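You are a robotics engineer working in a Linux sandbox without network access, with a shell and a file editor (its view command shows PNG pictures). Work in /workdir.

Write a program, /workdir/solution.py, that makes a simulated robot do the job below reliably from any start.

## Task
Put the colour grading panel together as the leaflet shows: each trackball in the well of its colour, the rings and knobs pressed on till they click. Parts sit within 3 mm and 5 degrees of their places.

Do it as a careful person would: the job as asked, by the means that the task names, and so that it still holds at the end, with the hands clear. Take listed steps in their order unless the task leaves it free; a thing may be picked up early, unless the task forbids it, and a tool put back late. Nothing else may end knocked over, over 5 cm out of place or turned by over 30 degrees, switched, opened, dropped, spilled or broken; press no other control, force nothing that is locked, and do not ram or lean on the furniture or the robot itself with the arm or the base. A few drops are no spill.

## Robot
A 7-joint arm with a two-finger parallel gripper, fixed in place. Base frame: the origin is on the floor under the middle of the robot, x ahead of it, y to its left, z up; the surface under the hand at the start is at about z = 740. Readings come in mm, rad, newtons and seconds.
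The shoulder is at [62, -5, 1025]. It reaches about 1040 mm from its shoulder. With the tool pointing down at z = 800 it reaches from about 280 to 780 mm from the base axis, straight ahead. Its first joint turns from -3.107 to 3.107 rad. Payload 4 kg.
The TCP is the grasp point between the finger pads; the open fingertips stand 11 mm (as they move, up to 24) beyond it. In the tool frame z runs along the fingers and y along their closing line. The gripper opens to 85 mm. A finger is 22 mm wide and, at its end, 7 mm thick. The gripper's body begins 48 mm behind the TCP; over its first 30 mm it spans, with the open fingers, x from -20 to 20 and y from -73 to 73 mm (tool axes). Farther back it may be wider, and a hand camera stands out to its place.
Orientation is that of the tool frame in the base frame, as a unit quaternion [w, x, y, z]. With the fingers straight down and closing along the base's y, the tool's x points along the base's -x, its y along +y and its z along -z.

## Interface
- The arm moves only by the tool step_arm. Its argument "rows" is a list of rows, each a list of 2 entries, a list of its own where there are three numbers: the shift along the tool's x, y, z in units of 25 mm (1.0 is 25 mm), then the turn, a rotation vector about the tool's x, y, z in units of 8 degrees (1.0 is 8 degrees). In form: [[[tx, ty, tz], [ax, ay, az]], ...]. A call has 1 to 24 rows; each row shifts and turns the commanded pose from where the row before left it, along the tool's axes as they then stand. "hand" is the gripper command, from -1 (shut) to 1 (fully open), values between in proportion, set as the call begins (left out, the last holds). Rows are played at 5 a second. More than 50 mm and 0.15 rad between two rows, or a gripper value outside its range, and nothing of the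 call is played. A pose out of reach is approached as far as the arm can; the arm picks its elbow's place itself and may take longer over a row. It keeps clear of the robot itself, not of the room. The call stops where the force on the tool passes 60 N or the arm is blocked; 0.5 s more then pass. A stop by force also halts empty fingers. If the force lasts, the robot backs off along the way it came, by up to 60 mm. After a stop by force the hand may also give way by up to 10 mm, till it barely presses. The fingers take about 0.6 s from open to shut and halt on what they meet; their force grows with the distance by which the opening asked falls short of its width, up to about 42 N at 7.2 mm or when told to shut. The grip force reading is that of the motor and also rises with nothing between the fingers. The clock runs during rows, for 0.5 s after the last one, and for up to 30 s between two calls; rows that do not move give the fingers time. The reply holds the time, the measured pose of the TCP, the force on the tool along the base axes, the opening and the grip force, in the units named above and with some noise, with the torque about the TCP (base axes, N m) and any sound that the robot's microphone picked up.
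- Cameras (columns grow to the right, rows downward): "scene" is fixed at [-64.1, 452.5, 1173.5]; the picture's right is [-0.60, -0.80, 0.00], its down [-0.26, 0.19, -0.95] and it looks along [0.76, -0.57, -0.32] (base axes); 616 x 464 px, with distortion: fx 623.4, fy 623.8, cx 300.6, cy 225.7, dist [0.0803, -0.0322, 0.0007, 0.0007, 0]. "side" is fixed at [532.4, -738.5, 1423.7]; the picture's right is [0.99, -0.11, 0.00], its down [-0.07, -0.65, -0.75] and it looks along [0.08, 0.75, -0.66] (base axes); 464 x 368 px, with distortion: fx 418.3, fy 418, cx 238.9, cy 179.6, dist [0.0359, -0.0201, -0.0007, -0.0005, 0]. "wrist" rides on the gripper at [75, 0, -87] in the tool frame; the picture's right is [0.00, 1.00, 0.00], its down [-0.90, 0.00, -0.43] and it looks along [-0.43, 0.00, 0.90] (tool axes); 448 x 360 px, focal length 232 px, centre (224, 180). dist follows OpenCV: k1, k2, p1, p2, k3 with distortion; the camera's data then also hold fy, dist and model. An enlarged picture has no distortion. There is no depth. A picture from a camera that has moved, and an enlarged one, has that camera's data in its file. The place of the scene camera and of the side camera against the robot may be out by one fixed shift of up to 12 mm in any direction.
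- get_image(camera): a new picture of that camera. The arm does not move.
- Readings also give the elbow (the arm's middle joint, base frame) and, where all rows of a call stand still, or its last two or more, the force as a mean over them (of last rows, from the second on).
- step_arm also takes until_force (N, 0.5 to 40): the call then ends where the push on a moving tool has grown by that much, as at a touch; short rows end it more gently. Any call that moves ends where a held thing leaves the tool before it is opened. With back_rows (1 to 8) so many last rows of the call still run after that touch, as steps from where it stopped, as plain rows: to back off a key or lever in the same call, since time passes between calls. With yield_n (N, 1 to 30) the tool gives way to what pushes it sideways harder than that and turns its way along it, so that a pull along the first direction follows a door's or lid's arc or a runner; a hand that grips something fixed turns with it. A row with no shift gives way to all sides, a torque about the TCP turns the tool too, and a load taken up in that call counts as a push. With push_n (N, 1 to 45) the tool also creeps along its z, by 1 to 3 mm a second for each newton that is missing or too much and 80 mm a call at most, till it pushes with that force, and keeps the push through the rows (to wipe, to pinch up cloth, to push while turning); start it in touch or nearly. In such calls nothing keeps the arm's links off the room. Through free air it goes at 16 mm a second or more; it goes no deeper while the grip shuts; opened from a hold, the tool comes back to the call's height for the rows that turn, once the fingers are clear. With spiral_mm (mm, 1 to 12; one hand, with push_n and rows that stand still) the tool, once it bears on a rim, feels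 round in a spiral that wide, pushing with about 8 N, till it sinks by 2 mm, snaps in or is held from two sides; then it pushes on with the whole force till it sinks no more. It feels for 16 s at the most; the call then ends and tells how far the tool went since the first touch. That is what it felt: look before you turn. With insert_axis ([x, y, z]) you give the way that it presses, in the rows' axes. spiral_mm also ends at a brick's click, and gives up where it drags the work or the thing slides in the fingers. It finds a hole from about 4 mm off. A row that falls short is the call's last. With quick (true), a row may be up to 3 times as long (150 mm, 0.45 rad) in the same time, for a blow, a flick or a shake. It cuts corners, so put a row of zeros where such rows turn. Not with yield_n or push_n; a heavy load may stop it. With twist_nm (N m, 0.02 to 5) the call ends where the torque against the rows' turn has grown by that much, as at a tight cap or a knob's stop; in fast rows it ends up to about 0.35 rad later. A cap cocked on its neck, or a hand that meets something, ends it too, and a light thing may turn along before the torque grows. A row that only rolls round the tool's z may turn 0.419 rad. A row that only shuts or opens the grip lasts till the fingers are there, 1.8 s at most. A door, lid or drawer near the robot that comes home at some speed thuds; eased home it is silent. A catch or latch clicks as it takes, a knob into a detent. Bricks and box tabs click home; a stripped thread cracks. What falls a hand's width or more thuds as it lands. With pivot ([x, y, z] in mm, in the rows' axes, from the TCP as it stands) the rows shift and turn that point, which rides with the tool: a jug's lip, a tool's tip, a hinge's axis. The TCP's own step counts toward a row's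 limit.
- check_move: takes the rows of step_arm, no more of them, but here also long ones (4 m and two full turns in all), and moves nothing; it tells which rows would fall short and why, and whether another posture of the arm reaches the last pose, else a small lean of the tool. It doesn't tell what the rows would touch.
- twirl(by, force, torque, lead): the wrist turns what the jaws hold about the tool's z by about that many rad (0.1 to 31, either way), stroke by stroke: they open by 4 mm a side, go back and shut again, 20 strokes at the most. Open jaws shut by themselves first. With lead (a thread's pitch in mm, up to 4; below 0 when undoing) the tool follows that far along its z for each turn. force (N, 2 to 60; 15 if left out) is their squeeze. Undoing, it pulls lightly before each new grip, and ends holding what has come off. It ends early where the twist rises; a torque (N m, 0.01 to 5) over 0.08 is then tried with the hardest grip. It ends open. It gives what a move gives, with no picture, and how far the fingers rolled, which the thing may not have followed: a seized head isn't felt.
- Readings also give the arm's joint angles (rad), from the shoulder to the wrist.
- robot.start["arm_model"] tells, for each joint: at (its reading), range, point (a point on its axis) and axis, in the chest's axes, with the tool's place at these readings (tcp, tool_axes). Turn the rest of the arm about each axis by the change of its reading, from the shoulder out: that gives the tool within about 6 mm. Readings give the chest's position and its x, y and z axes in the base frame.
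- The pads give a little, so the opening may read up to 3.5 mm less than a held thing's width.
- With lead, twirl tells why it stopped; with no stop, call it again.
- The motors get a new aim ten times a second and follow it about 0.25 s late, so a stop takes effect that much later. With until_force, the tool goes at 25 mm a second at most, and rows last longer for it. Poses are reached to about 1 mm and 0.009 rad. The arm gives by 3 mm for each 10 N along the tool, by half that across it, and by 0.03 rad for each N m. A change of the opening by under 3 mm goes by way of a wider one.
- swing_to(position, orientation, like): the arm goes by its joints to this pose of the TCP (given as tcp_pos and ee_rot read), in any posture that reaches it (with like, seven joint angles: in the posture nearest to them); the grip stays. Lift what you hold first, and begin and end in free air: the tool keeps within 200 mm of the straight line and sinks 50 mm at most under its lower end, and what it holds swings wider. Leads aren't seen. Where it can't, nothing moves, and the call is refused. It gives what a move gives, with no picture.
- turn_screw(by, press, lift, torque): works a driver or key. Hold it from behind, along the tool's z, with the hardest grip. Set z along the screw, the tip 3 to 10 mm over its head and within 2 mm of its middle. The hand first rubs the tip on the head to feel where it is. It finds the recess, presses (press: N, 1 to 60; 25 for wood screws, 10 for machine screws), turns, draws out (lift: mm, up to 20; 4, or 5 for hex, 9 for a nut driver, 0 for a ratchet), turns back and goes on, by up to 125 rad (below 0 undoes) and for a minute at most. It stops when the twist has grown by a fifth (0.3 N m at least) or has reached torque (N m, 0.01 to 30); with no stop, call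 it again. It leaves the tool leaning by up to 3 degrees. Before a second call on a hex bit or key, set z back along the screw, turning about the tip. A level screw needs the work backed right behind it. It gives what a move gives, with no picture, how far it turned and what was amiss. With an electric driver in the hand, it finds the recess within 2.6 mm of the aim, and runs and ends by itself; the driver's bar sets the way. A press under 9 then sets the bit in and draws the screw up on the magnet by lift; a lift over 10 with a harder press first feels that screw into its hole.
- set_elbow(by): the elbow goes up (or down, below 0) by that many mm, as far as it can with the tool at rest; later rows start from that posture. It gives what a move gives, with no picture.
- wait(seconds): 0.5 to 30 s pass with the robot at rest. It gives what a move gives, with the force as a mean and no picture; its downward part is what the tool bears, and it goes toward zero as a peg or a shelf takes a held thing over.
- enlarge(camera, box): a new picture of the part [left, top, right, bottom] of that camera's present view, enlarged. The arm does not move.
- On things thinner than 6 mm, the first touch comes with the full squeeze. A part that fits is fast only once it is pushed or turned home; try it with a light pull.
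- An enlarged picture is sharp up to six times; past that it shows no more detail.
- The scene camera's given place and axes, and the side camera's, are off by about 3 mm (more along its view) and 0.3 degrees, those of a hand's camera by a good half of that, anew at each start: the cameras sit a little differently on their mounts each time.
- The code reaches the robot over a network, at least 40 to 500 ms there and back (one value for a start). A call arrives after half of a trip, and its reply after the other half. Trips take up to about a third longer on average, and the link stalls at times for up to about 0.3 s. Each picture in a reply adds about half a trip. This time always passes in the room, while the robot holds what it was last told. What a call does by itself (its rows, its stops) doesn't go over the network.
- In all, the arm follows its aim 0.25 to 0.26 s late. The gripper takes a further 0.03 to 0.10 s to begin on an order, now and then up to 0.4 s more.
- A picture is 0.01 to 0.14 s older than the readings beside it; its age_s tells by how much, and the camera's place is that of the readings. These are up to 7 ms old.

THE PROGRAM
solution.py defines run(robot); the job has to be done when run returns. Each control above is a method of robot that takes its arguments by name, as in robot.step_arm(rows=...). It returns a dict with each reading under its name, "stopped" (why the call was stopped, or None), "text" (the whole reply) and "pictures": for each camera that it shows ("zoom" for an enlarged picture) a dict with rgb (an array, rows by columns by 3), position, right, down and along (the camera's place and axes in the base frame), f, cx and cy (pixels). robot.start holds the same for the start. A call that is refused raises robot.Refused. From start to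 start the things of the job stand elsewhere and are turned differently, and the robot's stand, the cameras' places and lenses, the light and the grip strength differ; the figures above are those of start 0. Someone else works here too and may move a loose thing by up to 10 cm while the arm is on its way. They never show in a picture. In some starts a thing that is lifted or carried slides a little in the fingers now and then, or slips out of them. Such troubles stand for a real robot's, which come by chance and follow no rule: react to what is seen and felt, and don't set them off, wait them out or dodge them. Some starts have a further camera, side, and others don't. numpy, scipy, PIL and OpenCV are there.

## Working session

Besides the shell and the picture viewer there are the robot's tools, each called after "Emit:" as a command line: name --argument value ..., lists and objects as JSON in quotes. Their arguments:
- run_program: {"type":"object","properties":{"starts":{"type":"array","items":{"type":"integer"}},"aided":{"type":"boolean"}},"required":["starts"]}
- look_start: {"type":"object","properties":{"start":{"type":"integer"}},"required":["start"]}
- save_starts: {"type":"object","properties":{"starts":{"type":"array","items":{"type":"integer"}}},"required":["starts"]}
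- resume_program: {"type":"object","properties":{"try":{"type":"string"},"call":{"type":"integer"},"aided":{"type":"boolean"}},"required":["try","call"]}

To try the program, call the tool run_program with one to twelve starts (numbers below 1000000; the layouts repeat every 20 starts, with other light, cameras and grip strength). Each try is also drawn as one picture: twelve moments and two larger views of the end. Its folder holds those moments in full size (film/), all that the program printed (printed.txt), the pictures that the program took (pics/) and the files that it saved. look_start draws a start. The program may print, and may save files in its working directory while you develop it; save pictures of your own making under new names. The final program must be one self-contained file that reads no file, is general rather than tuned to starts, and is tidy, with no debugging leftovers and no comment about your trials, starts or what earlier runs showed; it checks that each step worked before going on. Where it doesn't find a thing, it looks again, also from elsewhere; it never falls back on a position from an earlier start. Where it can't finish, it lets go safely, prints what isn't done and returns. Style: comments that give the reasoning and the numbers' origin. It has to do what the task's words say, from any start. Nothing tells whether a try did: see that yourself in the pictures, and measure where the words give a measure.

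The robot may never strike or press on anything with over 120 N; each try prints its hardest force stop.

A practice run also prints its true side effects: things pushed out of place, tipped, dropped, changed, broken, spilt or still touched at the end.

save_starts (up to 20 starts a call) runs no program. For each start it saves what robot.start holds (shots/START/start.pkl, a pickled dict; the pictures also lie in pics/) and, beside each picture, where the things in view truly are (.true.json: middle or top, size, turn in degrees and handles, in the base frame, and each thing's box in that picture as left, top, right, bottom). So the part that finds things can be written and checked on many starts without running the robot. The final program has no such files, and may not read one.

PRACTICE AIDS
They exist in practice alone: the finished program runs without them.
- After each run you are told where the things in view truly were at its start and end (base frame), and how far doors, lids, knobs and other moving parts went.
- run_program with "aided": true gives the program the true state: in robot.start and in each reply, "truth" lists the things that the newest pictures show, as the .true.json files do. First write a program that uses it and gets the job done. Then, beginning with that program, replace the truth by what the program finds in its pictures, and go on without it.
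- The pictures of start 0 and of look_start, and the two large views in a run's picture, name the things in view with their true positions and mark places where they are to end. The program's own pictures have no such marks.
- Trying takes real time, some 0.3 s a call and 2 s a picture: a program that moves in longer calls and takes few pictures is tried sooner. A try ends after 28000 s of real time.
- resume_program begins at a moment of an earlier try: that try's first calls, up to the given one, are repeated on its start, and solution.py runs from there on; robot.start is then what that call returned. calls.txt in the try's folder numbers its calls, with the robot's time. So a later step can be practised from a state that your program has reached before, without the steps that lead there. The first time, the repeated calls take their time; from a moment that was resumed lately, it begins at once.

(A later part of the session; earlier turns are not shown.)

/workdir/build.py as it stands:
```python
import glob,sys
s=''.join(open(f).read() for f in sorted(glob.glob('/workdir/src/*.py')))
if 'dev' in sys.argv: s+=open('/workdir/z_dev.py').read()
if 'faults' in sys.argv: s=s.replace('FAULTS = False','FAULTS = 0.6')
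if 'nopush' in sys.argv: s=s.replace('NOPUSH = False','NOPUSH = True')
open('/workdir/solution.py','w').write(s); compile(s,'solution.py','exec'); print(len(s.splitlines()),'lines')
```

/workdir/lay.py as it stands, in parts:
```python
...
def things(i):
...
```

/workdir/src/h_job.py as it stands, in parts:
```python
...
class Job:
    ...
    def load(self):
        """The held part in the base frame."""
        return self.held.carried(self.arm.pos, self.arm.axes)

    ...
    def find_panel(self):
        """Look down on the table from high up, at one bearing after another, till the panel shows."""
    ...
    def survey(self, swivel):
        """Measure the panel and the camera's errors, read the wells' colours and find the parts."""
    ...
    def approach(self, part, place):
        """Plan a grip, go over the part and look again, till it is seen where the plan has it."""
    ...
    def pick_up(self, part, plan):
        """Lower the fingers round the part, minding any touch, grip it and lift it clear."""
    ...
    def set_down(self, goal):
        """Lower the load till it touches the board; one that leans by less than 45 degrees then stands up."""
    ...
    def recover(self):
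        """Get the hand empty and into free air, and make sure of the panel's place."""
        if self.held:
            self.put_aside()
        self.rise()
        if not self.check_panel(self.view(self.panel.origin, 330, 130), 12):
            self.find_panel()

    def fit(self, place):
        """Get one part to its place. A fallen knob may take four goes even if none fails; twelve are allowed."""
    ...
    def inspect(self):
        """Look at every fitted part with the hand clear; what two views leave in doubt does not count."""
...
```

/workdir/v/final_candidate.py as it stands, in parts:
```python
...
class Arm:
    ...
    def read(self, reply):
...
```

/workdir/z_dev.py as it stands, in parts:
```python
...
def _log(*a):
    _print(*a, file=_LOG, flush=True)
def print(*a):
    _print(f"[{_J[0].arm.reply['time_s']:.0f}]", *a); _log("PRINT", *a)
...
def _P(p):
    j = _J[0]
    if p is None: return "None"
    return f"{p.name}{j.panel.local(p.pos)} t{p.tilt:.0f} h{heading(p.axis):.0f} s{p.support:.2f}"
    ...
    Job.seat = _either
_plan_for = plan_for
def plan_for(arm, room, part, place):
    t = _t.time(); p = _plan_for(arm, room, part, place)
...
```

```bash
cd /workdir && cat src/e_part.py src/g_eye.py
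```

```text
# ---------------------------------------------------------------- the parts

# Radius and half height, measured from pictures like the panel's dimensions.
SIZE = {"ball": (18.0, 18.0), "ring": (29.0, 6.75), "knob": (10.2, 8.5)}
RING_BORE = 17.1
# The height of a part's middle over the panel once it is home, and how far above that it first
# meets its collar or shaft. A ball is let go that far up, with the fingertips on the collar.
HOME = {"ball": 5.0, "ring": 7.0, "knob": 11.5}
MEETS = {"ball": 11.5, "ring": 4.3, "knob": 9.0}
SEATS = {"ball": WELLS, "ring": WELLS, "knob": SHAFTS}
SPOKES = spokes(40)


@dataclass(eq=False)
class Part:
    """A ball, ring or knob: its middle and its axis, which points to the face that ends on top.

    While a search runs, pos and axis hold many poses at once.
    """
    kind: str
    pos: np.ndarray
    axis: np.ndarray = field(default_factory=UP.copy)
    colour: str = ""
    support: float = 0.0
    failures: int = 0
    studied: bool = False

    @property
    def name(self):
        return f"{self.colour} {self.kind}".strip()

    @property
    def width(self):
        return 2 * SIZE[self.kind][0]

    @property
    def tilt(self):
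        return angle(self.axis, UP)

    @property
    def depth(self):
        """How far its lowest point lies under its middle."""
        radius, half = SIZE[self.kind]
        return radius if self.kind == "ball" else half * abs(self.axis[2]) + radius * np.hypot(*self.axis[:2])

    def moved(self, x, ways=np.eye(3)):
        """Shifted by x[:3] along the rows of `ways` and tipped by x[3:] radians."""
        tipped = turn(x[..., 3:] @ np.eye(3)[:2]) @ UP
        return replace(self, pos=self.pos + x[..., :3] @ ways, axis=tipped @ tilt_to(self.axis).T)

    def lifted(self, height):
        return replace(self, pos=self.pos + height * UP)

    def stood(self, spot, axis):
        """Put down on the surface at `spot`, with this axis."""
        turned = replace(self, pos=spot, axis=axis)
        return turned.lifted(turned.depth)

    def carried(self, pos, axes):
        """From the tool's frame into the base frame."""
        return replace(self, pos=pos + axes @ self.pos, axis=axes @ self.axis)

    def gap(self, points):
        """The distance of points from its surface, taking it as a solid ball or drum."""
        radius, half = SIZE[self.kind]
        if self.kind == "ball":
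            return length(points - self.pos) - radius
        height = (points - self.pos) @ self.axis
        return corner(length(points - self.pos - height[..., None] * self.axis) - radius, np.abs(height) - half)

    def skin(self):
        """Points over its surface, with the top edge chamfered."""
        radius, half = SIZE[self.kind]
        if self.kind == "ball":
            circles = [(radius * np.cos(t), radius * np.sin(t)) for t in np.linspace(-1.4, 1.4, 9)]
        else:
            circles = [(radius, -half), (radius, 2.0), (0.91 * radius, half), (0.7 * radius, 0.85 * half)]
        return self.pos + np.vstack([r * SPOKES + h * UP for r, h in circles]) @ tilt_to(self.axis).T

    def outline(self, eye):
        """The edges that a camera at `eye` sees of it; each circle is a measured (radius, height)."""
        pos = self.pos[..., None, :]
        if self.kind == "ball":
            back, radius = unit(eye - pos), SIZE["ball"][0]
            radial = SPOKES @ np.swapaxes(tilt_to(back[..., 0, :]), -1, -2)
            sine = radius / np.linalg.norm(eye - pos, axis=-1, keepdims=True)
            points = pos + radius * (sine * back + np.sqrt(1 - sine ** 2) * radial)
            return [Stroke("colour", 0, points, radial, np.cross(back, radial), np.ones(points.shape[:-1], bool))]

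        axis = self.axis[..., None, :]
        radial = SPOKES @ np.swapaxes(tilt_to(self.axis), -1, -2)
        along = np.cross(axis, radial)

        def circle(radius, height):
            """Its points, and how squarely the wall and the top face there are turned to the camera."""
            points = pos + radius * radial + height * axis
            back = unit(eye - points)
            return points, dot(radial, back), dot(axis, back)

        if self.kind == "ring":
            (bore, _, top), (rim, _, _), (band, wall, _), (foot, _, _) = (
                circle(*edge) for edge in ((RING_BORE, 5.3), (26.5, 6.6), (28.8, 2.3), (28.8, -6.2)))
            return [Stroke("colour", 0, points, radial, along, seen)
                    for points, seen in ((bore, top > 0), (rim, top > 0), (band, wall + 0.5 * top > 0.1),
                                         (foot, wall > 0.15))]

        # Of the black body only the silhouette shows: an edge of which just one face is seen.
        # The bore shows as a black hole, but where light falls into it, by its chamfered mouth.
        hole = np.where(axis[..., 2:] < -0.7, 4.3, 3.2)
        (cap, _, top), (shoulder, wall, _), (foot, low_wall, base), (bore, _, _) = (
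            circle(*edge) for edge in ((7.85, 8.6), (10.0, 7.3), (10.4, -8.5), (hole, -8.5)))
        back = eye - pos - dot(eye - pos, axis)[..., None] * axis
        sine = np.minimum(10.2 / np.linalg.norm(back, axis=-1, keepdims=True), 1)
        sides, heights = np.repeat([[-1], [1]], 8, 0), np.tile(np.linspace(-7, 6, 8), 2)[:, None]
        flank = sine * unit(back) + sides * np.sqrt(1 - sine ** 2) * np.cross(axis, unit(back))
        steep = np.broadcast_to(sine[..., 0] < 0.3, flank.shape[:-1])
        return [Stroke("grey", -1, cap, radial, along, top > 0.2),
                Stroke("grey", 1, bore, radial, along, base < -0.3),
                Stroke("grey", 1, shoulder, radial + axis, along, (top > 0) != (wall > 0)),
                Stroke("grey", 1, foot, radial - axis, along, (base < 0) != (low_wall > 0)),
                Stroke("grey", 1, pos + 10.2 * flank + heights * axis, flank, axis + 0 * flank, steep)]


def search(picture, part, spread, seed=0):
    """A cross-entropy search for the pose that the picture agrees with best.

    `spread` gives the doubt in mm across and along the view, and in radians of tilt.
    """
    ray = unit(part.pos - picture.eye)
    ways = tilt_to(ray).T
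    random = np.random.default_rng(seed)
    scale = vec(*spread)[[0, 0, 1, 2, 2]]
    mean, cover = np.zeros(5), np.eye(5)
    coarse = float(np.clip(np.round(0.5 * spread[0] * picture.scale(part.pos)), 2, 4))
    for blur in (coarse, coarse, coarse, 1.5, 1.5, 1.5):
        tries = random.multivariate_normal(mean, cover, 200)
        score = picture.agreement(part.moved(tries * scale, ways).outline(picture.eye), blur)
        best = tries[np.argsort(-score)[:16]]
        mean, cover = best.mean(0), 0.8 * np.cov(best.T) + 0.2 * cover
    return replace(part.moved(best[0] * scale, ways), support=score.max())


def sharpen(pictures, part, spread):
    """The pose fitted to the edges themselves; `spread` is the doubt along x, y, z and in tilt."""
    x, support = refine(pictures, lambda x, picture: part.moved(x).outline(picture.eye),
                        vec(*spread, spread[-1]), (4, 2.5, 1.5), max(1, 0.35 * pictures[0].scale(part.pos)))
    return replace(part.moved(x), support=support)


def propped(ring, panel):
    """The poses in which a ring here would lean from the board's edge or the panel's down to what is below."""
    radius, half = SIZE["ring"]
    overhangs = np.linspace(0, radius, 30)
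    for base, middle, size, low, high in ((panel.board, BOARD_MIDDLE, BOARD, TABLE_Z, BOARD_Z),
                                          (panel, 0, PANEL, BOARD_Z, 0)):
        away = base.local(ring.pos)[:2] - middle
        i = np.argmax(np.abs(away) - size)
        tilts = np.arcsin((high - low) / (radius + overhangs))
        beyond, offsets = abs(away[i]) - size[i], overhangs * np.cos(tilts) + half * np.sin(tilts)
        if offsets[0] - 4 < beyond < offsets[-1] + 4:
            tilt = np.interp(beyond, offsets, tilts)
            pose = replace(ring, axis=np.cos(tilt) * UP + np.sin(tilt) * np.sign(away[i]) * base.axes[:, i])
            yield replace(pose, pos=vec(*ring.pos[:2], panel.origin[2] + low + pose.depth))


def rested(pictures, part, panel):
    """One view tells distance and tilt poorly: refit the part in each way that it could rest there.

    That is on the table, the board or the panel, in or on a seat, or leaning from an edge.
    """
    ray, radius = part.pos - pictures[0].eye, SIZE[part.kind][0]

    def at(height, pose):
        return replace(pose, pos=part.pos + ray * (panel.origin[2] + height - part.pos[2]) / ray[2])

    def refit(pose, odds=0.0):
        fitted = sharpen(pictures, pose, (3, 3, 1e-3, 1e-5))
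        return replace(fitted, support=fitted.support + odds)

    lying = part.kind == "knob" and abs(part.axis[2]) < 0.7
    flat = replace(part, axis=unit(part.axis * ([1, 1, 0] if lying else UP)))
    poses = [flat] + [part] * int(part.kind != "ball" and angle(part.axis, flat.axis) > 6)
    for pose, level in itertools.product(poses, (TABLE_Z, BOARD_Z, 0.0)):
        tilted, pose = pose is part, at(level + pose.depth, pose)
        off_board = (np.abs(panel.board.local(pose.pos)[:2] - BOARD_MIDDLE) - BOARD).max()
        off_panel = (np.abs(panel.local(pose.pos)[:2]) - PANEL).max()
        # What lies flat beside the board or the panel keeps most of its radius away from the edge.
        beside = -10 if tilted else 0.7 * radius
        if {TABLE_Z: off_board > beside, BOARD_Z: off_board < 3 and off_panel > beside, 0.0: off_panel < 3}[level]:
            # A tilt needs something to lean on. A ring is wide enough to find that fairly often.
            yield refit(pose, -tilted * (0.1 if part.kind == "ring" else 0.2))
    for seat, height in itertools.product(SEATS[part.kind], (0, MEETS[part.kind])[:1 if part.kind == "ball" else 2]):
        pose = at(HOME[part.kind] + height, replace(part, axis=UP))
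        if length((panel.local(pose.pos) - seat)[:2]) < 4:
            yield refit(pose, 0.1 * (part.kind == "ball"))
    for first in propped(part, panel) if part.kind == "ring" else []:
        for pose in propped(refit(at(first.pos[2] - panel.origin[2], first)), panel):
            yield refit(pose)


def likeness(picture, part):
    """How well a picture agrees with the part. An upright knob's cap is enough, as its body may be lost in the dark."""
    strokes = part.outline(picture.eye)
    cap = picture.agreement(strokes[:1], 1.5) - 0.15 if part.kind == "knob" and part.tilt < 10 else -1
    return max(picture.agreement(strokes, 1.5), cap)


def locate(pictures, guess, panel, doubt):
    """Measure a loose part that lies within about `doubt` mm of `guess` in the first picture."""
    axes = [guess.axis, UP]
    if guess.kind == "knob":
        axes += [-UP, *spokes(8)]
    elif guess.kind == "ring":
        axes += 2 * [pose.axis for pose in propped(guess, panel)]
        if (np.abs(panel.local(guess.pos)[:2]) < PANEL + 10).all():
            # On the panel it may lean any way, on a ball, a collar or a shaft.
            axes += [*unit(UP + 0.4 * spokes(6))]
    tried = [search(pictures[0], replace(guess, axis=axis), (doubt, 5, 0.1), seed) for seed, axis in enumerate(axes)]
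    fitted = []
    for part in sorted(tried, key=lambda part: -part.support)[:4]:
        part = sharpen(pictures, part, (5, 5, 5, 0.3))
        # A pose that rests on nothing known needs a close view, and a sharper rim than a glossy ball's.
        close = pictures[0].scale(part.pos) > 2.5 and part.kind != "ball"
        fitted += [replace(part, support=part.support - (0.35 if close else 1)), *rested(pictures, part, panel)]
    for part in fitted:
        part.support = (part.support + np.mean([likeness(picture, part) for picture in pictures])) / 2
    return max(fitted, key=lambda part: part.support)


def coloured(picture, part):
    """Whether a ball's colour fills its outline and ends there, as a cloth's would not. Other parts pass."""
    if not part.colour:
        return True
    across = SPOKES @ tilt_to(unit(picture.eye - part.pos)).T
    inside, outside = (picture.sample(picture.images[part.colour], picture.project(part.pos + radius * across))
                       for radius in (9, 25))
    return np.median(inside) > 0.2 and np.mean(outside > 0.5 * np.median(inside)) < 0.22


def disc(inner, outer):
    """A filter that takes the mean over a ring, for a grid of 1 mm."""
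    radius = np.linalg.norm(level_grid(vec(0, 0, 0), 32, 1), axis=-1)
    inside = (radius >= inner) & (radius <= outer)
    return np.float32(inside / inside.sum())


def hints(picture, kind, colour, height):
    """Places at this height where simple filters on the flattened picture suggest such a part."""
    rays = unit(np.array([picture.axes @ vec(u - picture.data["cx"], v - picture.data["cy"], picture.data["f"])
                          for u, v in itertools.product((0, picture.size[0]), (0, picture.size[1]))]))
    corners = (picture.eye + rays * (picture.eye[2] - height) / np.maximum(-rays[:, 2:], 0.5))[:, :2]
    grid = level_grid(vec(*(corners.min(0) + corners.max(0)) / 2, height), np.ptp(corners, axis=0).max() // 2, 1)
    flat, shown = picture.flatten({"ball": colour, "ring": "colour", "knob": "grey"}[kind], grid)
    x, y, _ = np.moveaxis(unit(level_grid(vec(0, 0, 0), 32, 1)), -1, 0)

    # Each filter scores 1 at best. A step of 0.4 in log colour, half as bright again, counts in full.
    def mean(image, weights):
        return cv2.filter2D(np.float32(image * shown), -1, np.float32(weights))

    def best(score, floor, most):
        return [Part(kind, grid[at], colour=colour, support=score[at]) for at in peaks(score * shown, floor, 21, most)]

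    if kind == "ball":
        return best(mean(np.clip(flat / 0.4, 0, 1), disc(0, 15) - disc(23, 30)), 0.5, 8)
    if kind == "ring":
        # Edges that run round a common middle, at the bore's radius and at the rim's.
        _, _, cos2, sin2 = np.moveaxis(directions(flat, 1.2, FAINT["colour"]), -1, 0)
        bore, rim = (mean(cos2, band * (y * y - x * x)) + mean(sin2, band * 2 * x * y)
                     for band in (disc(15.5, 18.5), disc(25.5, 30)))
        return best(1.3 * np.sqrt(np.maximum(bore, 0) * np.maximum(rim, 0)), 0.5, 8)
    # Something small and dark, with the picture getting lighter all round it.
    dips = cv2.morphologyEx(flat, cv2.MORPH_BLACKHAT, np.uint8(disc(0, 16) > 0))
    dark = mean(np.minimum(dips / 0.4, 1), disc(8, 10.5))
    gy, gx, _, _ = np.moveaxis(directions(flat, 1.0, FAINT["grey"]), -1, 0)
    body, cap = (mean(gx, band * x) + mean(gy, band * y) for band in (disc(10, 13), -disc(7.5, 9.5)))
    # On the dark panel only the bright cap of an upright knob stands out. It lies 7 mm over the grid.
    caps = [replace(hint, pos=hint.pos + 7 * (picture.eye - hint.pos) / (picture.eye[2] - height) - SIZE[kind][1] * UP)
            for hint in best(cap, 0.9, 8)]
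    return best(np.sqrt(np.maximum(body, 0) * np.maximum(dark, 0)), 0.5, 8) + caps


# The support from which a fit counts as that part. Wells, print and the robot's base reach less.
CONVINCING = {"ball": 0.35, "ring": 0.56, "knob": 0.68}


def recognise(pictures, panel, kind, colour, most, others, level=BOARD_Z):
    """Up to `most` such parts in these pictures, on the panel (level 0) or round it, besides `others`."""
    candidates = [(hint, picture) for picture in pictures
                  for hint in hints(picture, kind, colour, panel.origin[2] + level + 10)
                  if (np.abs(panel.local(hint.pos)[:2]) < PANEL).all() == (level == 0)]
    # A ring may lie round a seated ball; otherwise no two parts share a spot.
    others = [part for part in others if (kind, part.kind) != ("ring", "ball")]
    found, tried = [], []
    for hint, picture in sorted(candidates, key=lambda candidate: -candidate[0].support):
        if sum(part.support > CONVINCING[kind] + 0.1 for part in found) == most or len(tried) == most + 6:
            break
        if any(length((hint.pos - part.pos)[:2]) < (8 if part in tried else 17) for part in others + found + tried):
            continue
        tried.append(hint)
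        views = [picture] + [other for other in pictures if other is not picture
                             and other.shows(other.project(hint.skin())).all()]
        part = locate(views[:3], hint, panel, 3.5)
        new = all(length(part.pos - other.pos) > 12 for other in others + found)
        if new and part.support > CONVINCING[kind] and coloured(picture, part):
            found.append(part)
    return sorted(found, key=lambda part: -part.support)[:most]


# ---------------------------------------------------------------- looking

class Eye:
    """The hand camera: where to put it, and what to enlarge."""

    def __init__(self, robot, arm):
        self.arm = arm
        self.fix, self.offset = np.zeros(6), np.zeros(3)
        self.first = Picture(robot.start["pictures"]["wrist"], self.fix)
        self.place = arm.axes.T @ (self.first.eye - arm.pos)
        self.axes = arm.axes.T @ self.first.axes

    def align(self, pictures, poses):
        """Take out the level offset between the camera's given places and the tool's.

        The camera is rigid on the hand, so what does not turn with the tool is a fault of the readings.
        """
        terms = np.vstack([np.hstack([axes, np.eye(3)[:, :2]]) for _, axes in poses])
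        given = np.concatenate([picture.data["position"] - pos for picture, (pos, _) in zip(pictures, poses)])
        offset = vec(*np.linalg.lstsq(terms, given, rcond=None)[0][3:], 0)
        self.offset = self.offset + offset
        for picture in pictures:
            picture.data["position"] = picture.data["position"] - offset

    def pose(self, point, distance, yaw, lean):
        """A tool pose in easy reach, near this yaw and lean, that has `point` in view past the fingers."""
        # The camera looks 0.44 rad inward, at the fingers; along a ray at 0.2 rad the view is free.
        ray = vec(-np.sin(0.2), 0, np.cos(0.2))
        poses = [(point - axes @ (distance * ray + self.place), axes, abs(dy) / 2 + abs(other - lean))
                 for dy in (0, -25, 25) for other in range(-30, 46, 5) for axes in [attitude(yaw + dy, other)]]
        return max(poses, key=lambda pose: 100 * min(self.arm.ease(*pose[:2]), 0.7) - pose[2])[:2]

    def picture(self, point, half):
        """An enlarged picture that shows at least `half` mm round `point`."""
        arm, data, size = self.arm, self.first.data, self.first.size
        seen = (point - arm.pos - arm.axes @ self.place) @ arm.axes @ self.axes
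        depth = max(seen[2], 1)
        # The enlargement is sharp up to six times, so the box spans a sixth of the picture at least.
        box = np.round(size / 2 * np.clip(2 * half * data["f"] / depth / size[1], 1 / 6, 1))
        middle = np.round(np.clip(data["f"] * seen[:2] / depth + [data["cx"], data["cy"]], box, size - box))
        reply = arm.call("enlarge", camera="wrist", box=[int(v) for v in (*(middle - box), *(middle + box))])
        zoom = reply["pictures"]["zoom"]
        picture = Picture({**zoom, "position": zoom["position"] - self.offset}, self.fix)
        picture.hide([arm.pos + np.array(list(itertools.product(*zip(low, high)))) @ arm.axes.T
                      for low, high, _ in gripper_boxes(arm.opening + 1)])
        return picture
```

```bash
cd /workdir && python - <<'E'
s=open('z_dev.py').read()
if 'FLIP' not in s:
    s=s.replace("_plan_for = plan_for\n",'''FLIP = False
if FLIP:
    _true_look = Job.look_at
    def _flip_look(self, part):
        seen = _true_look(self, part)
        if seen is not part and seen.kind == "knob" and 50 < seen.tilt < 130: seen.axis = -seen.axis
        return seen
    def _assemble(self):
        self.find_panel(); self.survey(0)
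        knobs = [p for p in self.places if p.kind == "knob"]
        Job.look_at, flipped = _flip_look, 0
        for _ in range(5):
            lying = [p for p in self.loose if p.kind == "knob" and 50 < p.tilt < 130 and p.failures < 3]
            if not lying or flipped == 2: break
            try:
                part, plan = self.approach(lying[0], knobs[0]); self.pick_up(part, plan); self.set_down(plan.goal)
                if plan.goal.tilt < 45:
                    flipped += 1; _log("FLIPPED", _P(self.loose[-1]))
                    if _RNG.random() < 0.5: self.loose.pop(); _log("FORGOT")
                    else: self.loose[-1].failures = 0
            except Trouble as t:
                _log("flip trouble", t); self.recover()
        Job.look_at = _true_look
        print("flipped", flipped)
        self.places = [p for p in self.places]
        for place in knobs: self.fit(place)
        self.inspect()
    Job.assemble = _assemble
_plan_for = plan_for
''')
    open('z_dev.py','w').write(s)
b=open('build.py').read()
if 'flip' not in b:
    b=b.replace("if 'nopush'","if 'flip' in sys.argv: s=s.replace('FLIP = False','FLIP = True')\nif 'nopush'")
    open('build.py','w').write(b)
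E
python build.py dev flip; cat lay.py | head -30; python - <<'E'
import json,glob
for k in range(20):
    f=glob.glob(f'/workdir/shots/{k}/**/*wrist*.true.json',recursive=True)+glob.glob(f'/workdir/shots/{k}/**/*scene*.true.json',recursive=True)
    if not f: print(k,'none'); continue
    d=json.load(open(f[-1]))
    if k==0: print(str(d)[:900])
E
```

```text
1703 lines
import pickle,json,glob
def things(i):
    seen={}
    for c in ['scene','side','wrist']:
        try: t=json.load(open(f'shots/{i}/pics/000_{c}.true.json'))
        except: continue
        for th in t['things']:
            if 'size' not in th: continue
            seen.setdefault((th['name'],tuple(th['centre'])),th)
    return list(seen.values())
if __name__=='__main__':
  for i in range(6,20):
    s=pickle.load(open(f'shots/{i}/start.pkl','rb'))
    T=things(i)
    b=[th for th in T if 'board' in th['name']]
    p=[th for th in T if 'grading' in th['name'] and th['centre'][2]<800]
    c0=b[0]['centre'] if b else ([p[0]['centre'][0]-45,p[0]['centre'][1]] if p else [0,0])
    print('==',i,s['tcp_pos'],len(s['pictures']),s['chest position'][2],'board',c0,[x['yaw'] for x in b+p],[x['centre'] for x in p])
    out=[]
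    for th in T:
        if 'board' in th['name'] or 'grading' in th['name']: continue
        n=th['name'].replace('trackball ring','R').replace('panel knob','K').replace(' trackball','')
        c=th['centre']
        out.append(f"{n}({c[0]-c0[0]:.0f},{c[1]-c0[1]:.0f},{c[2]:.0f})"+(f"t{th['tilt']}" if th['tilt'] and n in 'RK' else ''))
    print('  ',' '.join(out))
{'time_s': 0.0, 'things': [{'name': 'blue trackball', 'centre': [568.0, 109.0, 769.0], 'size': [36.0, 36.0, 36.0], 'yaw': 110.0, 'tilt': 0, 'foot_top_z': [751.0, 787.0], 'box': [203, 337, 231, 366]}, {'name': 'green trackball', 'centre': [698.0, 237.0, 769.0], 'size': [36.0, 36.0, 36.0], 'yaw': -142.0, 'tilt': 0, 'foot_top_z': [751.0, 787.0], 'box': [66, 328, 95, 355]}, {'name': 'red trackball', 'centre': [521.0, -52.0, 769.0], 'size': [36.0, 36.0, 36.0], 'yaw': -128.0, 'tilt': 0, 'foot_top_z': [751.0, 787.0], 'box': [324, 316, 351, 343]}, {'name': 'trackball ring', 'centre': [551.0, -179.0, 758.0], 'size': [58.0, 58.0, 14.0], 'yaw': -67.0, 'tilt': 0, 'foot_top_z': [751.0, 764.0], 'box': [369, 294, 408, 318]}, {'name': 'trackball ring', 'centre': [691.0, -311.0, 758.0], 'size': [58.0, 58.0, 14.0], 'yaw': 149.0, 'tilt': 0, 'foot_top_z': [751.0, 764.0], 'box': [370, 250, 403, 268]}, {'name
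```

```bash
cd /workdir && python - <<'E'
from lay import things
for i in range(20):
    print(i,[ (t['tilt']) for t in things(i) if 'knob' in t['name']], end=' | ')
E
```

```text
0 [0, 0, 90, 0] | 1 [0, 0, 0, 0] | 2 [0, 0, 0, 0] | 3 [0, 0, 0, 90] | 4 [0, 90, 0, 0] | 5 [0, 0, 0, 0] | 6 [0, 0, 0, 90] | 7 [0, 0, 0, 0] | 8 [0, 0, 0, 0] | 9 [0, 0, 0, 0] | 10 [89, 0, 0, 0] | 11 [0, 0, 0, 89] | 12 [0, 0, 0, 0] | 13 [0, 0, 0, 90] | 14 [0, 0, 0, 0] | 15 [0, 0, 0, 90] | 16 [0, 0, 0, 0] | 17 [0, 0, 0, 89] | 18 [0, 0, 0, 0] | 19 [0, 89, 0, 0] | 
```

Emit:
run_program --starts '[3,4,10,11,13,15,17,19]'

```text
start 3: the program ran to its end; ended at 365 s after 143 calls; force stops 0; side effects: none; picture: runs/023_start3/film.png
truly, at the start (base frame, mm): blue trackball middle [431.0, 170.0, 769.0], turned 107.0 degrees; green trackball middle [369.0, -16.0, 758.0], turned -118.0 degrees; red trackball middle [463.0, 23.0, 769.0], turned 10.0 degrees; trackball ring middle [667.0, -336.0, 758.0], turned -3.0 degrees; trackball ring middle [410.0, -241.0, 758.0], turned 88.0 degrees; trackball ring middle [541.0, -372.0, 757.0], turned -16.0 degrees; panel knob middle [698.0, -34.0, 749.0], turned -87.0 degrees; panel knob middle [429.0, -351.0, 760.0], turned -126.0 degrees; panel knob middle [549.0, 95.0, 760.0], turned -91.0 degrees; panel knob middle [598.0, -390.0, 750.0], turned -5.0 degrees; grading panel middle [585.0, -70.0, 771.0], turned -90.0 degrees; panel parts board middle [540.0, -70.0, 761.0], turned -90.0 degrees; yellow t-shirt middle [735.0, 510.0, 774.0]
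truly, at the end (base frame, mm): blue trackball middle [431.0, 170.0, 769.0], turned 107.0 degrees; green trackball middle [369.0, -16.0, 758.0], turned -118.0 degrees; red trackball middle [463.0, 23.0, 769.0], turned 10.0 degrees; trackball ring middle [667.0, -336.0, 758.0], turned -3.0 degrees; trackball ring middle [410.0, -241.0, 758.0], turned 88.0 degrees; trackball ring middle [541.0, -372.0, 757.0], turned -16.0 degrees; panel knob middle [627.0, -35.0, 790.0], turned -107.0 degrees; panel knob middle [627.0, -105.0, 790.0], turned -96.0 degrees; panel knob middle [627.0, 35.0, 790.0], turned -160.0 degrees; panel knob middle [575.0, -295.0, 760.0], turned -5.0 degrees; grading panel middle [585.0, -70.0, 771.0], turned -90.0 degrees; panel parts board middle [540.0, -70.0, 761.0], turned -90.0 degrees; grading panel leaflet middle [887.0, -114.0, 873.0], turned -90.0 degrees
[135] flipped 1
[284] Trying again: there is no safe grip on the knob.
[305] Trying again: there is no safe grip on the knob.
[326] Trying again: there is no safe grip on the knob.
[346] Giving up: there is no safe grip on the knob.
[362] Not done: blue ball, green ball, red ball, ring, ring, ring, knob.

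start 4: the program ran to its end; ended at 334 s after 144 calls; force stops 0; side effects: none; picture: runs/023_start4/film.png
truly, at the start (base frame, mm): blue trackball middle [777.0, 161.0, 769.0], turned -161.0 degrees; green trackball middle [569.0, 154.0, 769.0], turned -44.0 degrees; red trackball middle [475.0, 129.0, 758.0], turned -34.0 degrees; trackball ring middle [519.0, -206.0, 758.0], turned 133.0 degrees; trackball ring middle [647.0, -281.0, 758.0], turned -154.0 degrees; trackball ring middle [537.0, -92.0, 758.0], turned 156.0 degrees; panel knob middle [547.0, 213.0, 760.0], turned 42.0 degrees; panel knob middle [486.0, 37.0, 750.0], turned 94.0 degrees; panel knob middle [554.0, -298.0, 760.0], turned 170.0 degrees; panel knob middle [481.0, -295.0, 749.0], turned -23.0 degrees; panel parts board middle [640.0, -20.0, 761.0], turned -90.0 degrees; grading panel middle [685.0, -20.0, 771.0], turned -90.0 degrees
truly, at the end (base frame, mm): blue trackball middle [777.0, 161.0, 769.0], turned -161.0 degrees; green trackball middle [569.0, 154.0, 769.0], turned -44.0 degrees; red trackball middle [475.0, 129.0, 758.0], turned -34.0 degrees; trackball ring middle [519.0, -206.0, 758.0], turned 133.0 degrees; trackball ring middle [647.0, -281.0, 758.0], turned -154.0 degrees; trackball ring middle [537.0, -92.0, 758.0], turned 156.0 degrees; panel knob middle [727.0, 85.0, 790.0], turned 112.0 degrees; panel knob middle [544.0, 39.0, 760.0], turned 139.0 degrees; panel knob middle [727.0, 15.0, 790.0], turned -160.0 degrees; panel knob middle [727.0, -55.0, 790.0], turned -23.0 degrees; grading panel middle [685.0, -20.0, 771.0], turned -90.0 degrees; panel parts board middle [640.0, -20.0, 761.0], turned -90.0 degrees; grading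 panel leaflet middle [957.0, -35.0, 873.0], turned -82.0 degrees
[131] flipped 1
[256] Trying again: there is no safe grip on the knob.
[277] Trying again: there is no safe grip on the knob.
[296] Trying again: there is no safe grip on the knob.
[315] Giving up: there is no safe grip on the knob.
[332] Not done: blue ball, green ball, red ball, ring, ring, ring, knob.

start 10: the program ran to its end; ended at 330 s after 124 calls; force stops 0; side effects: none; picture: runs/023_start10/film.png
truly, at the start (base frame, mm): blue trackball middle [712.0, -87.0, 758.0], turned -71.0 degrees; green trackball middle [667.0, 75.0, 769.0], turned -31.0 degrees; red trackball middle [402.0, -18.0, 769.0], turned 90.0 degrees; trackball ring middle [618.0, -424.0, 757.0], turned 141.0 degrees; trackball ring middle [380.0, -326.0, 753.0], turned 13.0 degrees; trackball ring middle [662.0, -328.0, 758.0], turned 173.0 degrees; panel knob middle [379.0, 52.0, 750.0], turned 89.0 degrees; panel knob middle [500.0, 56.0, 760.0], turned -118.0 degrees; panel knob middle [462.0, -273.0, 760.0], turned 80.0 degrees; panel knob middle [717.0, -34.0, 749.0], turned -33.0 degrees; panel parts board middle [540.0, -120.0, 761.0], turned -90.0 degrees; grading panel middle [585.0, -120.0, 771.0], turned -90.0 degrees
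truly, at the end (base frame, mm): blue trackball middle [712.0, -87.0, 758.0], turned -71.0 degrees; green trackball middle [667.0, 75.0, 769.0], turned -31.0 degrees; red trackball middle [402.0, -18.0, 769.0], turned 90.0 degrees; trackball ring middle [618.0, -424.0, 757.0], turned 141.0 degrees; trackball ring middle [380.0, -326.0, 753.0], turned 13.0 degrees; trackball ring middle [662.0, -328.0, 758.0], turned 173.0 degrees; panel knob middle [516.0, -321.0, 760.0], turned 141.0 degrees; panel knob middle [627.0, -15.0, 790.0], turned -118.0 degrees; panel knob middle [627.0, -85.0, 790.0], turned 98.0 degrees; panel knob middle [748.0, -7.0, 749.0], turned -95.0 degrees; grading panel middle [585.0, -120.0, 771.0], turned -90.0 degrees; panel parts board middle [540.0, -120.0, 761.0], turned -90.0 degrees; grading panel leaflet middle [866.0, -146.0, 873.0], turned -95.0 degrees
[138] flipped 1
[177] Trying again: the knob slipped out.
[268] Trying again: there is no safe grip on the knob.
[287] Trying again: there is no safe grip on the knob.
[304] Giving up: there is no safe grip on the knob.
[315] Giving up: there is no safe grip on the knob.
[328] Not done: blue ball, green ball, red ball, ring, ring, ring, knob, knob.

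start 11: the program ran to its end; ended at 314 s after 129 calls; force stops 0; side effects: none; picture: runs/023_start11/film.png
truly, at the start (base frame, mm): blue trackball middle [797.0, 206.0, 758.0], turned 175.0 degrees; green trackball middle [708.0, 299.0, 769.0], turned -99.0 degrees; red trackball middle [518.0, 310.0, 769.0], turned 65.0 degrees; trackball ring middle [546.0, -277.0, 756.0], turned 49.0 degrees; trackball ring middle [543.0, -175.0, 758.0], turned 45.0 degrees; trackball ring middle [723.0, -211.0, 758.0], turned -87.0 degrees; panel knob middle [507.0, 169.0, 760.0], turned -115.0 degrees; panel knob middle [465.0, 129.0, 749.0], turned 4.0 degrees; panel knob middle [480.0, -17.0, 749.0], turned -69.0 degrees; panel knob middle [472.0, 246.0, 750.0], turned -82.0 degrees; panel parts board middle [640.0, 30.0, 761.0], turned -90.0 degrees; grading panel middle [685.0, 30.0, 771.0], turned -90.0 degrees
truly, at the end (base frame, mm): blue trackball middle [797.0, 206.0, 758.0], turned 175.0 degrees; green trackball middle [708.0, 299.0, 769.0], turned -99.0 degrees; red trackball middle [518.0, 310.0, 769.0], turned 65.0 degrees; trackball ring middle [546.0, -277.0, 756.0], turned 49.0 degrees; trackball ring middle [543.0, -175.0, 758.0], turned 45.0 degrees; trackball ring middle [723.0, -211.0, 758.0], turned -87.0 degrees; panel knob middle [727.0, 135.0, 790.0], turned -126.0 degrees; panel knob middle [727.0, -5.0, 790.0], turned -14.0 degrees; panel knob middle [727.0, 65.0, 790.0], turned -59.0 degrees; panel knob middle [638.0, -171.0, 760.0], turned -44.0 degrees; grading panel middle [685.0, 30.0, 771.0], turned -90.0 degrees; panel parts board middle [640.0, 30.0, 761.0], turned -90.0 degrees; grading panel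 leaflet middle [975.0, -50.0, 873.0], turned -80.0 degrees
[132] flipped 1
[176] Trying again: there is no safe grip on the knob.
[258] Trying again: there is no safe grip on the knob.
[276] Trying again: there is no safe grip on the knob.
[296] Giving up: there is no safe grip on the knob.
[312] Not done: blue ball, green ball, red ball, ring, ring, ring, knob.

start 13: the program ran to its end; ended at 360 s after 138 calls; force stops 0; side effects: none; picture: runs/023_start13/film.png
truly, at the start (base frame, mm): blue trackball middle [681.0, 199.0, 769.0], turned -178.0 degrees; green trackball middle [555.0, 80.0, 769.0], turned 149.0 degrees; red trackball middle [505.0, 242.0, 769.0], turned -48.0 degrees; trackball ring middle [523.0, -143.0, 758.0], turned 122.0 degrees; trackball ring middle [525.0, -49.0, 758.0], turned -50.0 degrees; trackball ring middle [714.0, -278.0, 755.0], turned -129.0 degrees; panel knob middle [514.0, -214.0, 760.0], turned 29.0 degrees; panel knob middle [532.0, 25.0, 760.0], turned -149.0 degrees; panel knob middle [815.0, 137.0, 749.0], turned -81.0 degrees; panel knob middle [476.0, 91.0, 750.0], turned -97.0 degrees; panel parts board middle [640.0, 30.0, 761.0], turned -90.0 degrees; grading panel middle [685.0, 30.0, 771.0], turned -90.0 degrees
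truly, at the end (base frame, mm): blue trackball middle [681.0, 199.0, 769.0], turned -178.0 degrees; green trackball middle [555.0, 80.0, 769.0], turned 149.0 degrees; red trackball middle [505.0, 242.0, 769.0], turned -48.0 degrees; trackball ring middle [523.0, -143.0, 758.0], turned 122.0 degrees; trackball ring middle [525.0, -49.0, 758.0], turned -50.0 degrees; trackball ring middle [714.0, -278.0, 755.0], turned -129.0 degrees; panel knob middle [727.0, -5.0, 790.0], turned 50.0 degrees; panel knob middle [727.0, 65.0, 790.0], turned -138.0 degrees; panel knob middle [727.0, 135.0, 790.0], turned -70.0 degrees; panel knob middle [621.0, -172.0, 760.0], turned 69.0 degrees; grading panel middle [685.0, 30.0, 771.0], turned -90.0 degrees; panel parts board middle [640.0, 30.0, 761.0], turned -90.0 degrees; grading panel leaflet middle [981.0, 48.0, 873.0], turned -98.0 degrees
[137] flipped 1
[216] Trying again: there is no safe grip on the knob.
[256] Trying again: the knob is no longer where it was.
[265] Trying again: there is no safe grip on the knob.
[317] Trying again: there is no safe grip on the knob.
[340] Giving up: there is no safe grip on the knob.
[358] Not done: blue ball, green ball, red ball, ring, ring, ring, knob.

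start 15: the program ran to its end; ended at 348 s after 148 calls; force stops 0; side effects: none; picture: runs/023_start15/film.png
truly, at the start (base frame, mm): blue trackball middle [512.0, -109.0, 769.0], turned -22.0 degrees; green trackball middle [420.0, -40.0, 758.0], turned -85.0 degrees; red trackball middle [567.0, 244.0, 769.0], turned -75.0 degrees; trackball ring middle [480.0, -301.0, 758.0], turned 83.0 degrees; trackball ring middle [497.0, -208.0, 758.0], turned -100.0 degrees; trackball ring middle [673.0, -327.0, 756.0], turned 128.0 degrees; panel knob middle [559.0, -222.0, 760.0], turned -47.0 degrees; panel knob middle [727.0, 221.0, 760.0], turned 23.0 degrees; panel knob middle [437.0, -128.0, 749.0], turned 80.0 degrees; panel knob middle [429.0, 64.0, 750.0], turned -93.0 degrees; grading panel middle [635.0, -20.0, 771.0], turned -90.0 degrees; panel parts board middle [590.0, -20.0, 761.0], turned -90.0 degrees; grading panel leaflet middle [917.0, -88.0, 873.0], turned -87.0 degrees
truly, at the end (base frame, mm): blue trackball middle [512.0, -109.0, 769.0], turned -22.0 degrees; green trackball middle [420.0, -40.0, 758.0], turned -85.0 degrees; red trackball middle [567.0, 244.0, 769.0], turned -75.0 degrees; trackball ring middle [480.0, -301.0, 758.0], turned 83.0 degrees; trackball ring middle [497.0, -208.0, 758.0], turned -100.0 degrees; trackball ring middle [673.0, -327.0, 756.0], turned 128.0 degrees; panel knob middle [677.0, 15.0, 790.0], turned -27.0 degrees; panel knob middle [677.0, 85.0, 790.0], turned 33.0 degrees; panel knob middle [677.0, -55.0, 790.0], turned 79.0 degrees; panel knob middle [493.0, 25.0, 760.0], turned -93.0 degrees; grading panel middle [635.0, -20.0, 771.0], turned -90.0 degrees; panel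 parts board middle [590.0, -20.0, 761.0], turned -90.0 degrees; grading panel leaflet middle [917.0, -88.0, 873.0], turned -87.0 degrees
[164] flipped 1
[207] Trying again: there is no safe grip on the knob.
[292] Trying again: there is no safe grip on the knob.
[311] Trying again: there is no safe grip on the knob.
[330] Giving up: there is no safe grip on the knob.
[347] Not done: blue ball, green ball, red ball, ring, ring, ring, knob.

start 17: the program ran to its end; ended at 325 s after 146 calls; force stops 0; side effects: none; picture: runs/023_start17/film.png
truly, at the start (base frame, mm): blue trackball middle [547.0, 76.0, 769.0], turned -120.0 degrees; green trackball middle [676.0, 103.0, 769.0], turned -14.0 degrees; red trackball middle [478.0, 123.0, 769.0], turned -2.0 degrees; trackball ring middle [513.0, -408.0, 758.0], turned 89.0 degrees; trackball ring middle [446.0, -320.0, 757.0], turned 50.0 degrees; trackball ring middle [745.0, -384.0, 754.0], turned 33.0 degrees; panel knob middle [471.0, 68.0, 760.0], turned 3.0 degrees; panel knob middle [755.0, -9.0, 749.0], turned 70.0 degrees; panel knob middle [425.0, -204.0, 749.0], turned 0.0 degrees; panel knob middle [431.0, -112.0, 750.0], turned -82.0 degrees; panel parts board middle [590.0, -170.0, 761.0], turned -90.0 degrees; grading panel middle [635.0, -170.0, 771.0], turned -90.0 degrees
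truly, at the end (base frame, mm): blue trackball middle [547.0, 76.0, 769.0], turned -120.0 degrees; green trackball middle [676.0, 103.0, 769.0], turned -14.0 degrees; red trackball middle [478.0, 123.0, 769.0], turned -2.0 degrees; trackball ring middle [513.0, -408.0, 758.0], turned 89.0 degrees; trackball ring middle [446.0, -320.0, 757.0], turned 50.0 degrees; trackball ring middle [745.0, -384.0, 754.0], turned 33.0 degrees; panel knob middle [677.0, -65.0, 790.0], turned -8.0 degrees; panel knob middle [677.0, -205.0, 790.0], turned 49.0 degrees; panel knob middle [677.0, -135.0, 790.0], turned 11.0 degrees; panel knob middle [580.0, -368.0, 760.0], turned -119.0 degrees; grading panel middle [635.0, -170.0, 771.0], turned -90.0 degrees; panel parts board middle [590.0, -170.0, 761.0], turned -90.0 degrees; grading panel leaflet middle [923.0, -273.0, 873.0], turned -90.0 degrees
[120] flipped 1
[144] Trying again: the fingers missed the knob.
[187] Trying again: there is no safe grip on the knob.
[236] Trying again: there is no safe grip on the knob.
[292] Trying again: there is no safe grip on the knob.
[310] Giving up: there is no safe grip on the knob.
[324] Not done: blue ball, green ball, red ball, ring, ring, ring, knob.

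start 19: the program ran to its end; ended at 296 s after 131 calls; force stops 0; side effects: none; picture: runs/023_start19/film.png
truly, at the start (base frame, mm): blue trackball middle [713.0, 177.0, 769.0], turned -137.0 degrees; green trackball middle [806.0, 117.0, 758.0], turned 22.0 degrees; red trackball middle [513.0, 83.0, 769.0], turned 174.0 degrees; trackball ring middle [534.0, -354.0, 758.0], turned -27.0 degrees; trackball ring middle [717.0, -280.0, 758.0], turned 175.0 degrees; trackball ring middle [537.0, -160.0, 758.0], turned 54.0 degrees; panel knob middle [749.0, 135.0, 760.0], turned -136.0 degrees; panel knob middle [474.0, -31.0, 750.0], turned -82.0 degrees; panel knob middle [826.0, -2.0, 749.0], turned 104.0 degrees; panel knob middle [481.0, 131.0, 749.0], turned -115.0 degrees; panel parts board middle [640.0, -70.0, 761.0], turned -90.0 degrees; grading panel middle [685.0, -70.0, 771.0], turned -90.0 degrees
truly, at the end (base frame, mm): blue trackball middle [713.0, 177.0, 769.0], turned -137.0 degrees; green trackball middle [806.0, 117.0, 758.0], turned 22.0 degrees; red trackball middle [513.0, 83.0, 769.0], turned 174.0 degrees; trackball ring middle [534.0, -354.0, 758.0], turned -27.0 degrees; trackball ring middle [717.0, -280.0, 758.0], turned 175.0 degrees; trackball ring middle [537.0, -160.0, 758.0], turned 54.0 degrees; panel knob middle [727.0, 35.0, 790.0], turned -137.0 degrees; panel knob middle [548.0, -255.0, 760.0], turned 3.0 degrees; panel knob middle [727.0, -35.0, 790.0], turned 104.0 degrees; panel knob middle [727.0, -105.0, 790.0], turned -115.0 degrees; grading panel middle [685.0, -70.0, 771.0], turned -90.0 degrees; panel parts board middle [640.0, -70.0, 761.0], turned -90.0 degrees; grading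 panel leaflet middle [963.0, -155.0, 873.0], turned -87.0 degrees
[121] flipped 1
[192] Trying again: there is no safe grip on the knob.
[241] Trying again: there is no safe grip on the knob.
[259] Trying again: there is no safe grip on the knob.
[278] Giving up: there is no safe grip on the knob.
[294] Not done: blue ball, green ball, red ball, ring, ring, ring, knob.
```

```bash
cd /workdir && grep -n -v "^  #" runs/023_start3/log.txt | cut -c1-220 | tail -50
```

```text
88:let_go
91:===== fit knob[42.  35.  11.5] t0 h0 s0.00
92:plan 1.6 held[-6.   0.  20.9] lean20.0 roll0.0 s0.00 slack 7 slide [0. 0. 0.] pick [111.2  36.5  -8.8] goal knob[42.  35.  11.5] t0 h0 s0.00 3.2s
94:look_at knob[112.7  36.5 -30.5] t0 h-149 s0.97
96: -> knob[112.8  36.5 -30.5] t0 h-34 s0.95
97:plan 1.6 held[-6.   0.  20.9] lean20.0 roll0.0 s0.00 slack 7 slide [0. 0. 0.] pick [111.2  36.5  -8.8] goal knob[42.  35.  11.5] t0 h0 s0.00 2.9s
106:press_on
109:track [-0.2  0.4  0. ] -0.11 s0.93
110:load held[-6.3  0.  21.2] lean19.8 roll-0.0 s0.95
112: -> held[-7.  -0.3 21.9] lean18.4 roll-0.1 s0.98
118:let_go
121:===== fit knob[ 42.  -35.   11.5] t0 h0 s0.00
122:plan 0.0 held[ 0.   0.  19.4] lean0.0 roll0.0 s0.00 slack 7 slide [0. 0. 0.] pick [-155.4 -281.5   -0.1] goal knob[ 42.  -35.   11.5] t0 h0 s0.00 0.4s
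124:look_at knob[-155.4 -281.5  -19.5] t0 h69 s0.94
126: -> knob[-155.6 -281.2  -19.5] t0 h129 s0.99
127:plan 0.0 held[ 0.   0.  19.4] lean0.0 roll0.0 s0.00 slack 7 slide [0. 0. 0.] pick [-155.6 -281.2   -0.1] goal knob[ 42.  -35.   11.5] t0 h0 s0.00 0.4s
136:press_on
139:track [-0.2  0.1  0. ] 0.14 s0.97
140:load held[-0.4 -0.  20. ] lean0.1 roll0.0 s0.99
142: -> held[-0.3 -0.3 19.3] lean-0.4 roll0.3 s1.02
148:let_go
151:===== fit knob[  42.  -105.    11.5] t0 h0 s0.00
164:loose blue ball[-154.9  240.2  -10. ] t0 h0 s0.62; green ball[-217.6   54.   -21. ] t0 h0 s0.66; red ball[-122.1   94.   -10. ] t0 h0 s0.64; ring[  82.1 -266.4  -21.3] t0 h-140 s0.82; ring[-174.8 -170.8  -21.3] t0 h1
166:look_at knob[ -10.5 -225.3  -17.8] t90 h176 s0.69
172: -> knob[  -9.6 -225.2  -19.5] t180 h-175 s0.89
173:plan 25.0 24.4s
174:PRINT Trying again: there is no safe grip on the knob.
175:recover
179:track [ 0.2 -0.2 -0. ] 0.01 s0.97
181:look_at knob[  -9.8 -225.   -19.5] t180 h-175 s0.89
183: -> knob[  -9.8 -225.   -19.5] t180 h-175 s0.89
184:plan 25.0 19.2s
185:PRINT Trying again: there is no safe grip on the knob.
186:recover
190:track [-0.1  0.1 -0. ] -0.01 s0.99
192:look_at knob[  -9.7 -225.1  -19.5] t180 h-175 s0.89
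194: -> knob[  -9.7 -225.1  -19.5] t180 h-175 s0.89
195:plan 25.0 21.1s
196:PRINT Trying again: there is no safe grip on the knob.
197:recover
201:track [ 0.1 -0.1 -0. ] -0.00 s0.99
203:look_at knob[  -9.8 -225.1  -19.5] t180 h-175 s0.89
205: -> knob[  -9.8 -225.1  -19.5] t180 h-175 s0.89
206:plan 25.0 21.5s
207:PRINT Giving up: there is no safe grip on the knob.
210:track [ 0.2  0.  -0. ] 0.01 s0.97
212:is_home True
214:is_home True
216:is_home True
217:PRINT Not done: blue ball, green ball, red ball, ring, ring, ring, knob.
```

```bash
cd /workdir && cat t_plan.py | head -60; cat src/d_panel.py | head -70
```

```text
from dev import *
from multiprocessing import Pool
cv2.setNumThreads(1)
class Rb: pass
def go(k):
    D=data(k); panel,fix=cal(k); rb=Rb(); rb.start=D['start']; arm=Arm(rb)
    pics=[Picture(s['pic'],fix) for s in D['shots'][:9]]
    if os.path.exists(f'v/parts{k}.pkl'): loose=[Part(**d) for d in pickle.load(open(f'v/parts{k}.pkl','rb'))]
    else:
        loose=[]
        for s in D['shots'][9:]:
            kind='ring' if 'ring' in s['tag'] else 'knob' if 'knob' in s['tag'] else 'ball'; col=s['tag'].split()[0] if kind=='ball' else ''
            p=Picture(s['pic'],fix); F=recognise([p],panel,kind,col,1,loose)
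            if F: loose+=F
            else: print(k,'not found',kind)
        pickle.dump([p.__dict__ for p in loose],open(f'v/parts{k}.pkl','wb'))
    places=[Part('ball',panel.world(w+13.5*UP),colour=c) for w,c in zip(WELLS,['blue','green','red'])]+[Part('ring',panel.world(w+7*UP)) for w in WELLS]+[Part('knob',panel.world(w+11.5*UP)) for w in SHAFTS]
    done=[]; out=f'== {k}\n'
    for place in places:
        c=[p for p in loose if p.name==place.name]
        if not c: continue
        part=min(c,key=lambda p:length(p.pos-place.pos)); loose.remove(part)
        room=Room(panel,loose+[d for d in done if length((d.pos-place.pos)[:2])>5])
        if room.threaded(part): out+='   threaded\n'; continue
        for it in range(3):
            t=time.time(); pl=plan_for(arm,room,part,place); t=time.time()-t
            if pl.grip is None: out+=f'   {part.name} {panel.local(part.pos).round()} NONE\n'; break
            h=pl.grip.held
            if pl.cost>3.5 or t>5 or part.tilt>40: out+=f"   {part.name} {panel.local(part.pos).round()} t{part.tilt:.0f} cost {pl.cost:.1f}/{pl.pick.cost:.1f} lean {np.degrees(np.arctan2(h.axis[0],-h.axis[2])):.0f} x{h.pos[0]:.0f} d{tip_reach(2*SIZE[h.kind][0])-h.pos[2]:.1f} s{pl.grip.slack} yaw {heading(np.cross(UP,pl.pick.axes[:,1])):.0f} slide {pl.slide[:2].round()} {'' if pl.goal is place else ('STAGE',panel.local(pl.goal.pos)[:2].round().tolist(),int(pl.goal.tilt))} {t:.1f}s\n"
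            if pl.goal is place: break
            part=pl.goal if pl.goal.tilt>40 else replace(pl.goal,axis=UP,pos=vec(*pl.goal.pos[:2],panel.origin[2]-28+SIZE[part.kind][1]))
        done.append(replace(place,pos=place.pos-8.5*UP*(place.kind=='ball')))
    print(out,end='',flush=True)
Pool(2).map(go,[int(a) for a in sys.argv[1:]] or KS,1)


# ---------------------------------------------------------------- the panel

# The kit's dimensions in mm, measured from pictures. The panel's frame has its origin in the middle
# of its top face, x from the wells toward the knob shafts and z up.
PANEL = vec(80, 135)
BOARD_MIDDLE, BOARD = vec(-45, 0), vec(140, 300)
BOARD_Z, TABLE_Z = -28.0, -39.0
WELLS = [vec(-30, y, 0) for y in (85, 0, -85)]
SHAFTS = [vec(42, y, 0) for y in (105, 35, -35, -105)]
# What is printed on the face, each with its half size: a colour bar at each well, and a dividing line.
BAR_X, BAR = -74.5, vec(3.3, 22.2)
LINE_X, LINE = 13.5, vec(0.6, 125)
COLLAR_TOP, SHAFT_TOP = 4.5, 12.0
# The table's rough height in the base frame, from the robot's description. The survey measures the true one.
TABLE_GUESS = 740.0


def rectangle(middle, half, pitch):
    """Points along the sides of a level rectangle, clear of its corners, and their outward normals."""
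    points, outward = [], []
    for i, side in itertools.product((0, 1), (-1, 1)):
        normal, along = side * np.eye(3)[i], np.eye(3)[1 - i]
        for t in np.linspace(-0.85, 0.85, int(2 * half[1 - i] / pitch)):
            points.append(vec(*middle, 0) + half[i] * normal + t * half[1 - i] * along)
            outward.append(normal)
    return np.array(points), np.array(outward)


PANEL_EDGES = [("colour", 0, *rectangle((0, 0), PANEL, 4)), ("grey", -1, *rectangle((LINE_X, 0), LINE, 4))] + [
    ("vivid", -1, *rectangle((BAR_X, well[1]), BAR, 2)) for well in WELLS]


@dataclass
class Panel:
    """Where the panel stands. It is loose, so `first` keeps the pose that the board's layout goes by."""
    origin: np.ndarray
    yaw: float
    first: "Panel" = None

    @property
    def board(self):
        return self.first or self

    @property
    def board_middle(self):
        return self.board.world(vec(*BOARD_MIDDLE, BOARD_Z))

    @cached_property
    def axes(self):
        return about_z(self.yaw)

    def world(self, local):
        return self.origin + local @ self.axes.T

    def local(self, world):
        return (world - self.origin) @ self.axes

    def moved(self, by):
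        return Panel(self.origin + by[:3], self.yaw + by[3], self.first)

    def outline(self):
        return [Stroke(image, sign, self.world(points), outward @ self.axes.T,
                       np.cross(UP, outward) @ self.axes.T, np.ones(len(points), bool))
                for image, sign, points, outward in PANEL_EDGES]

    def colours(self, pictures):
        """Each well's colour, read from the bar in front of it."""
        tints = np.zeros((3, 3))
```

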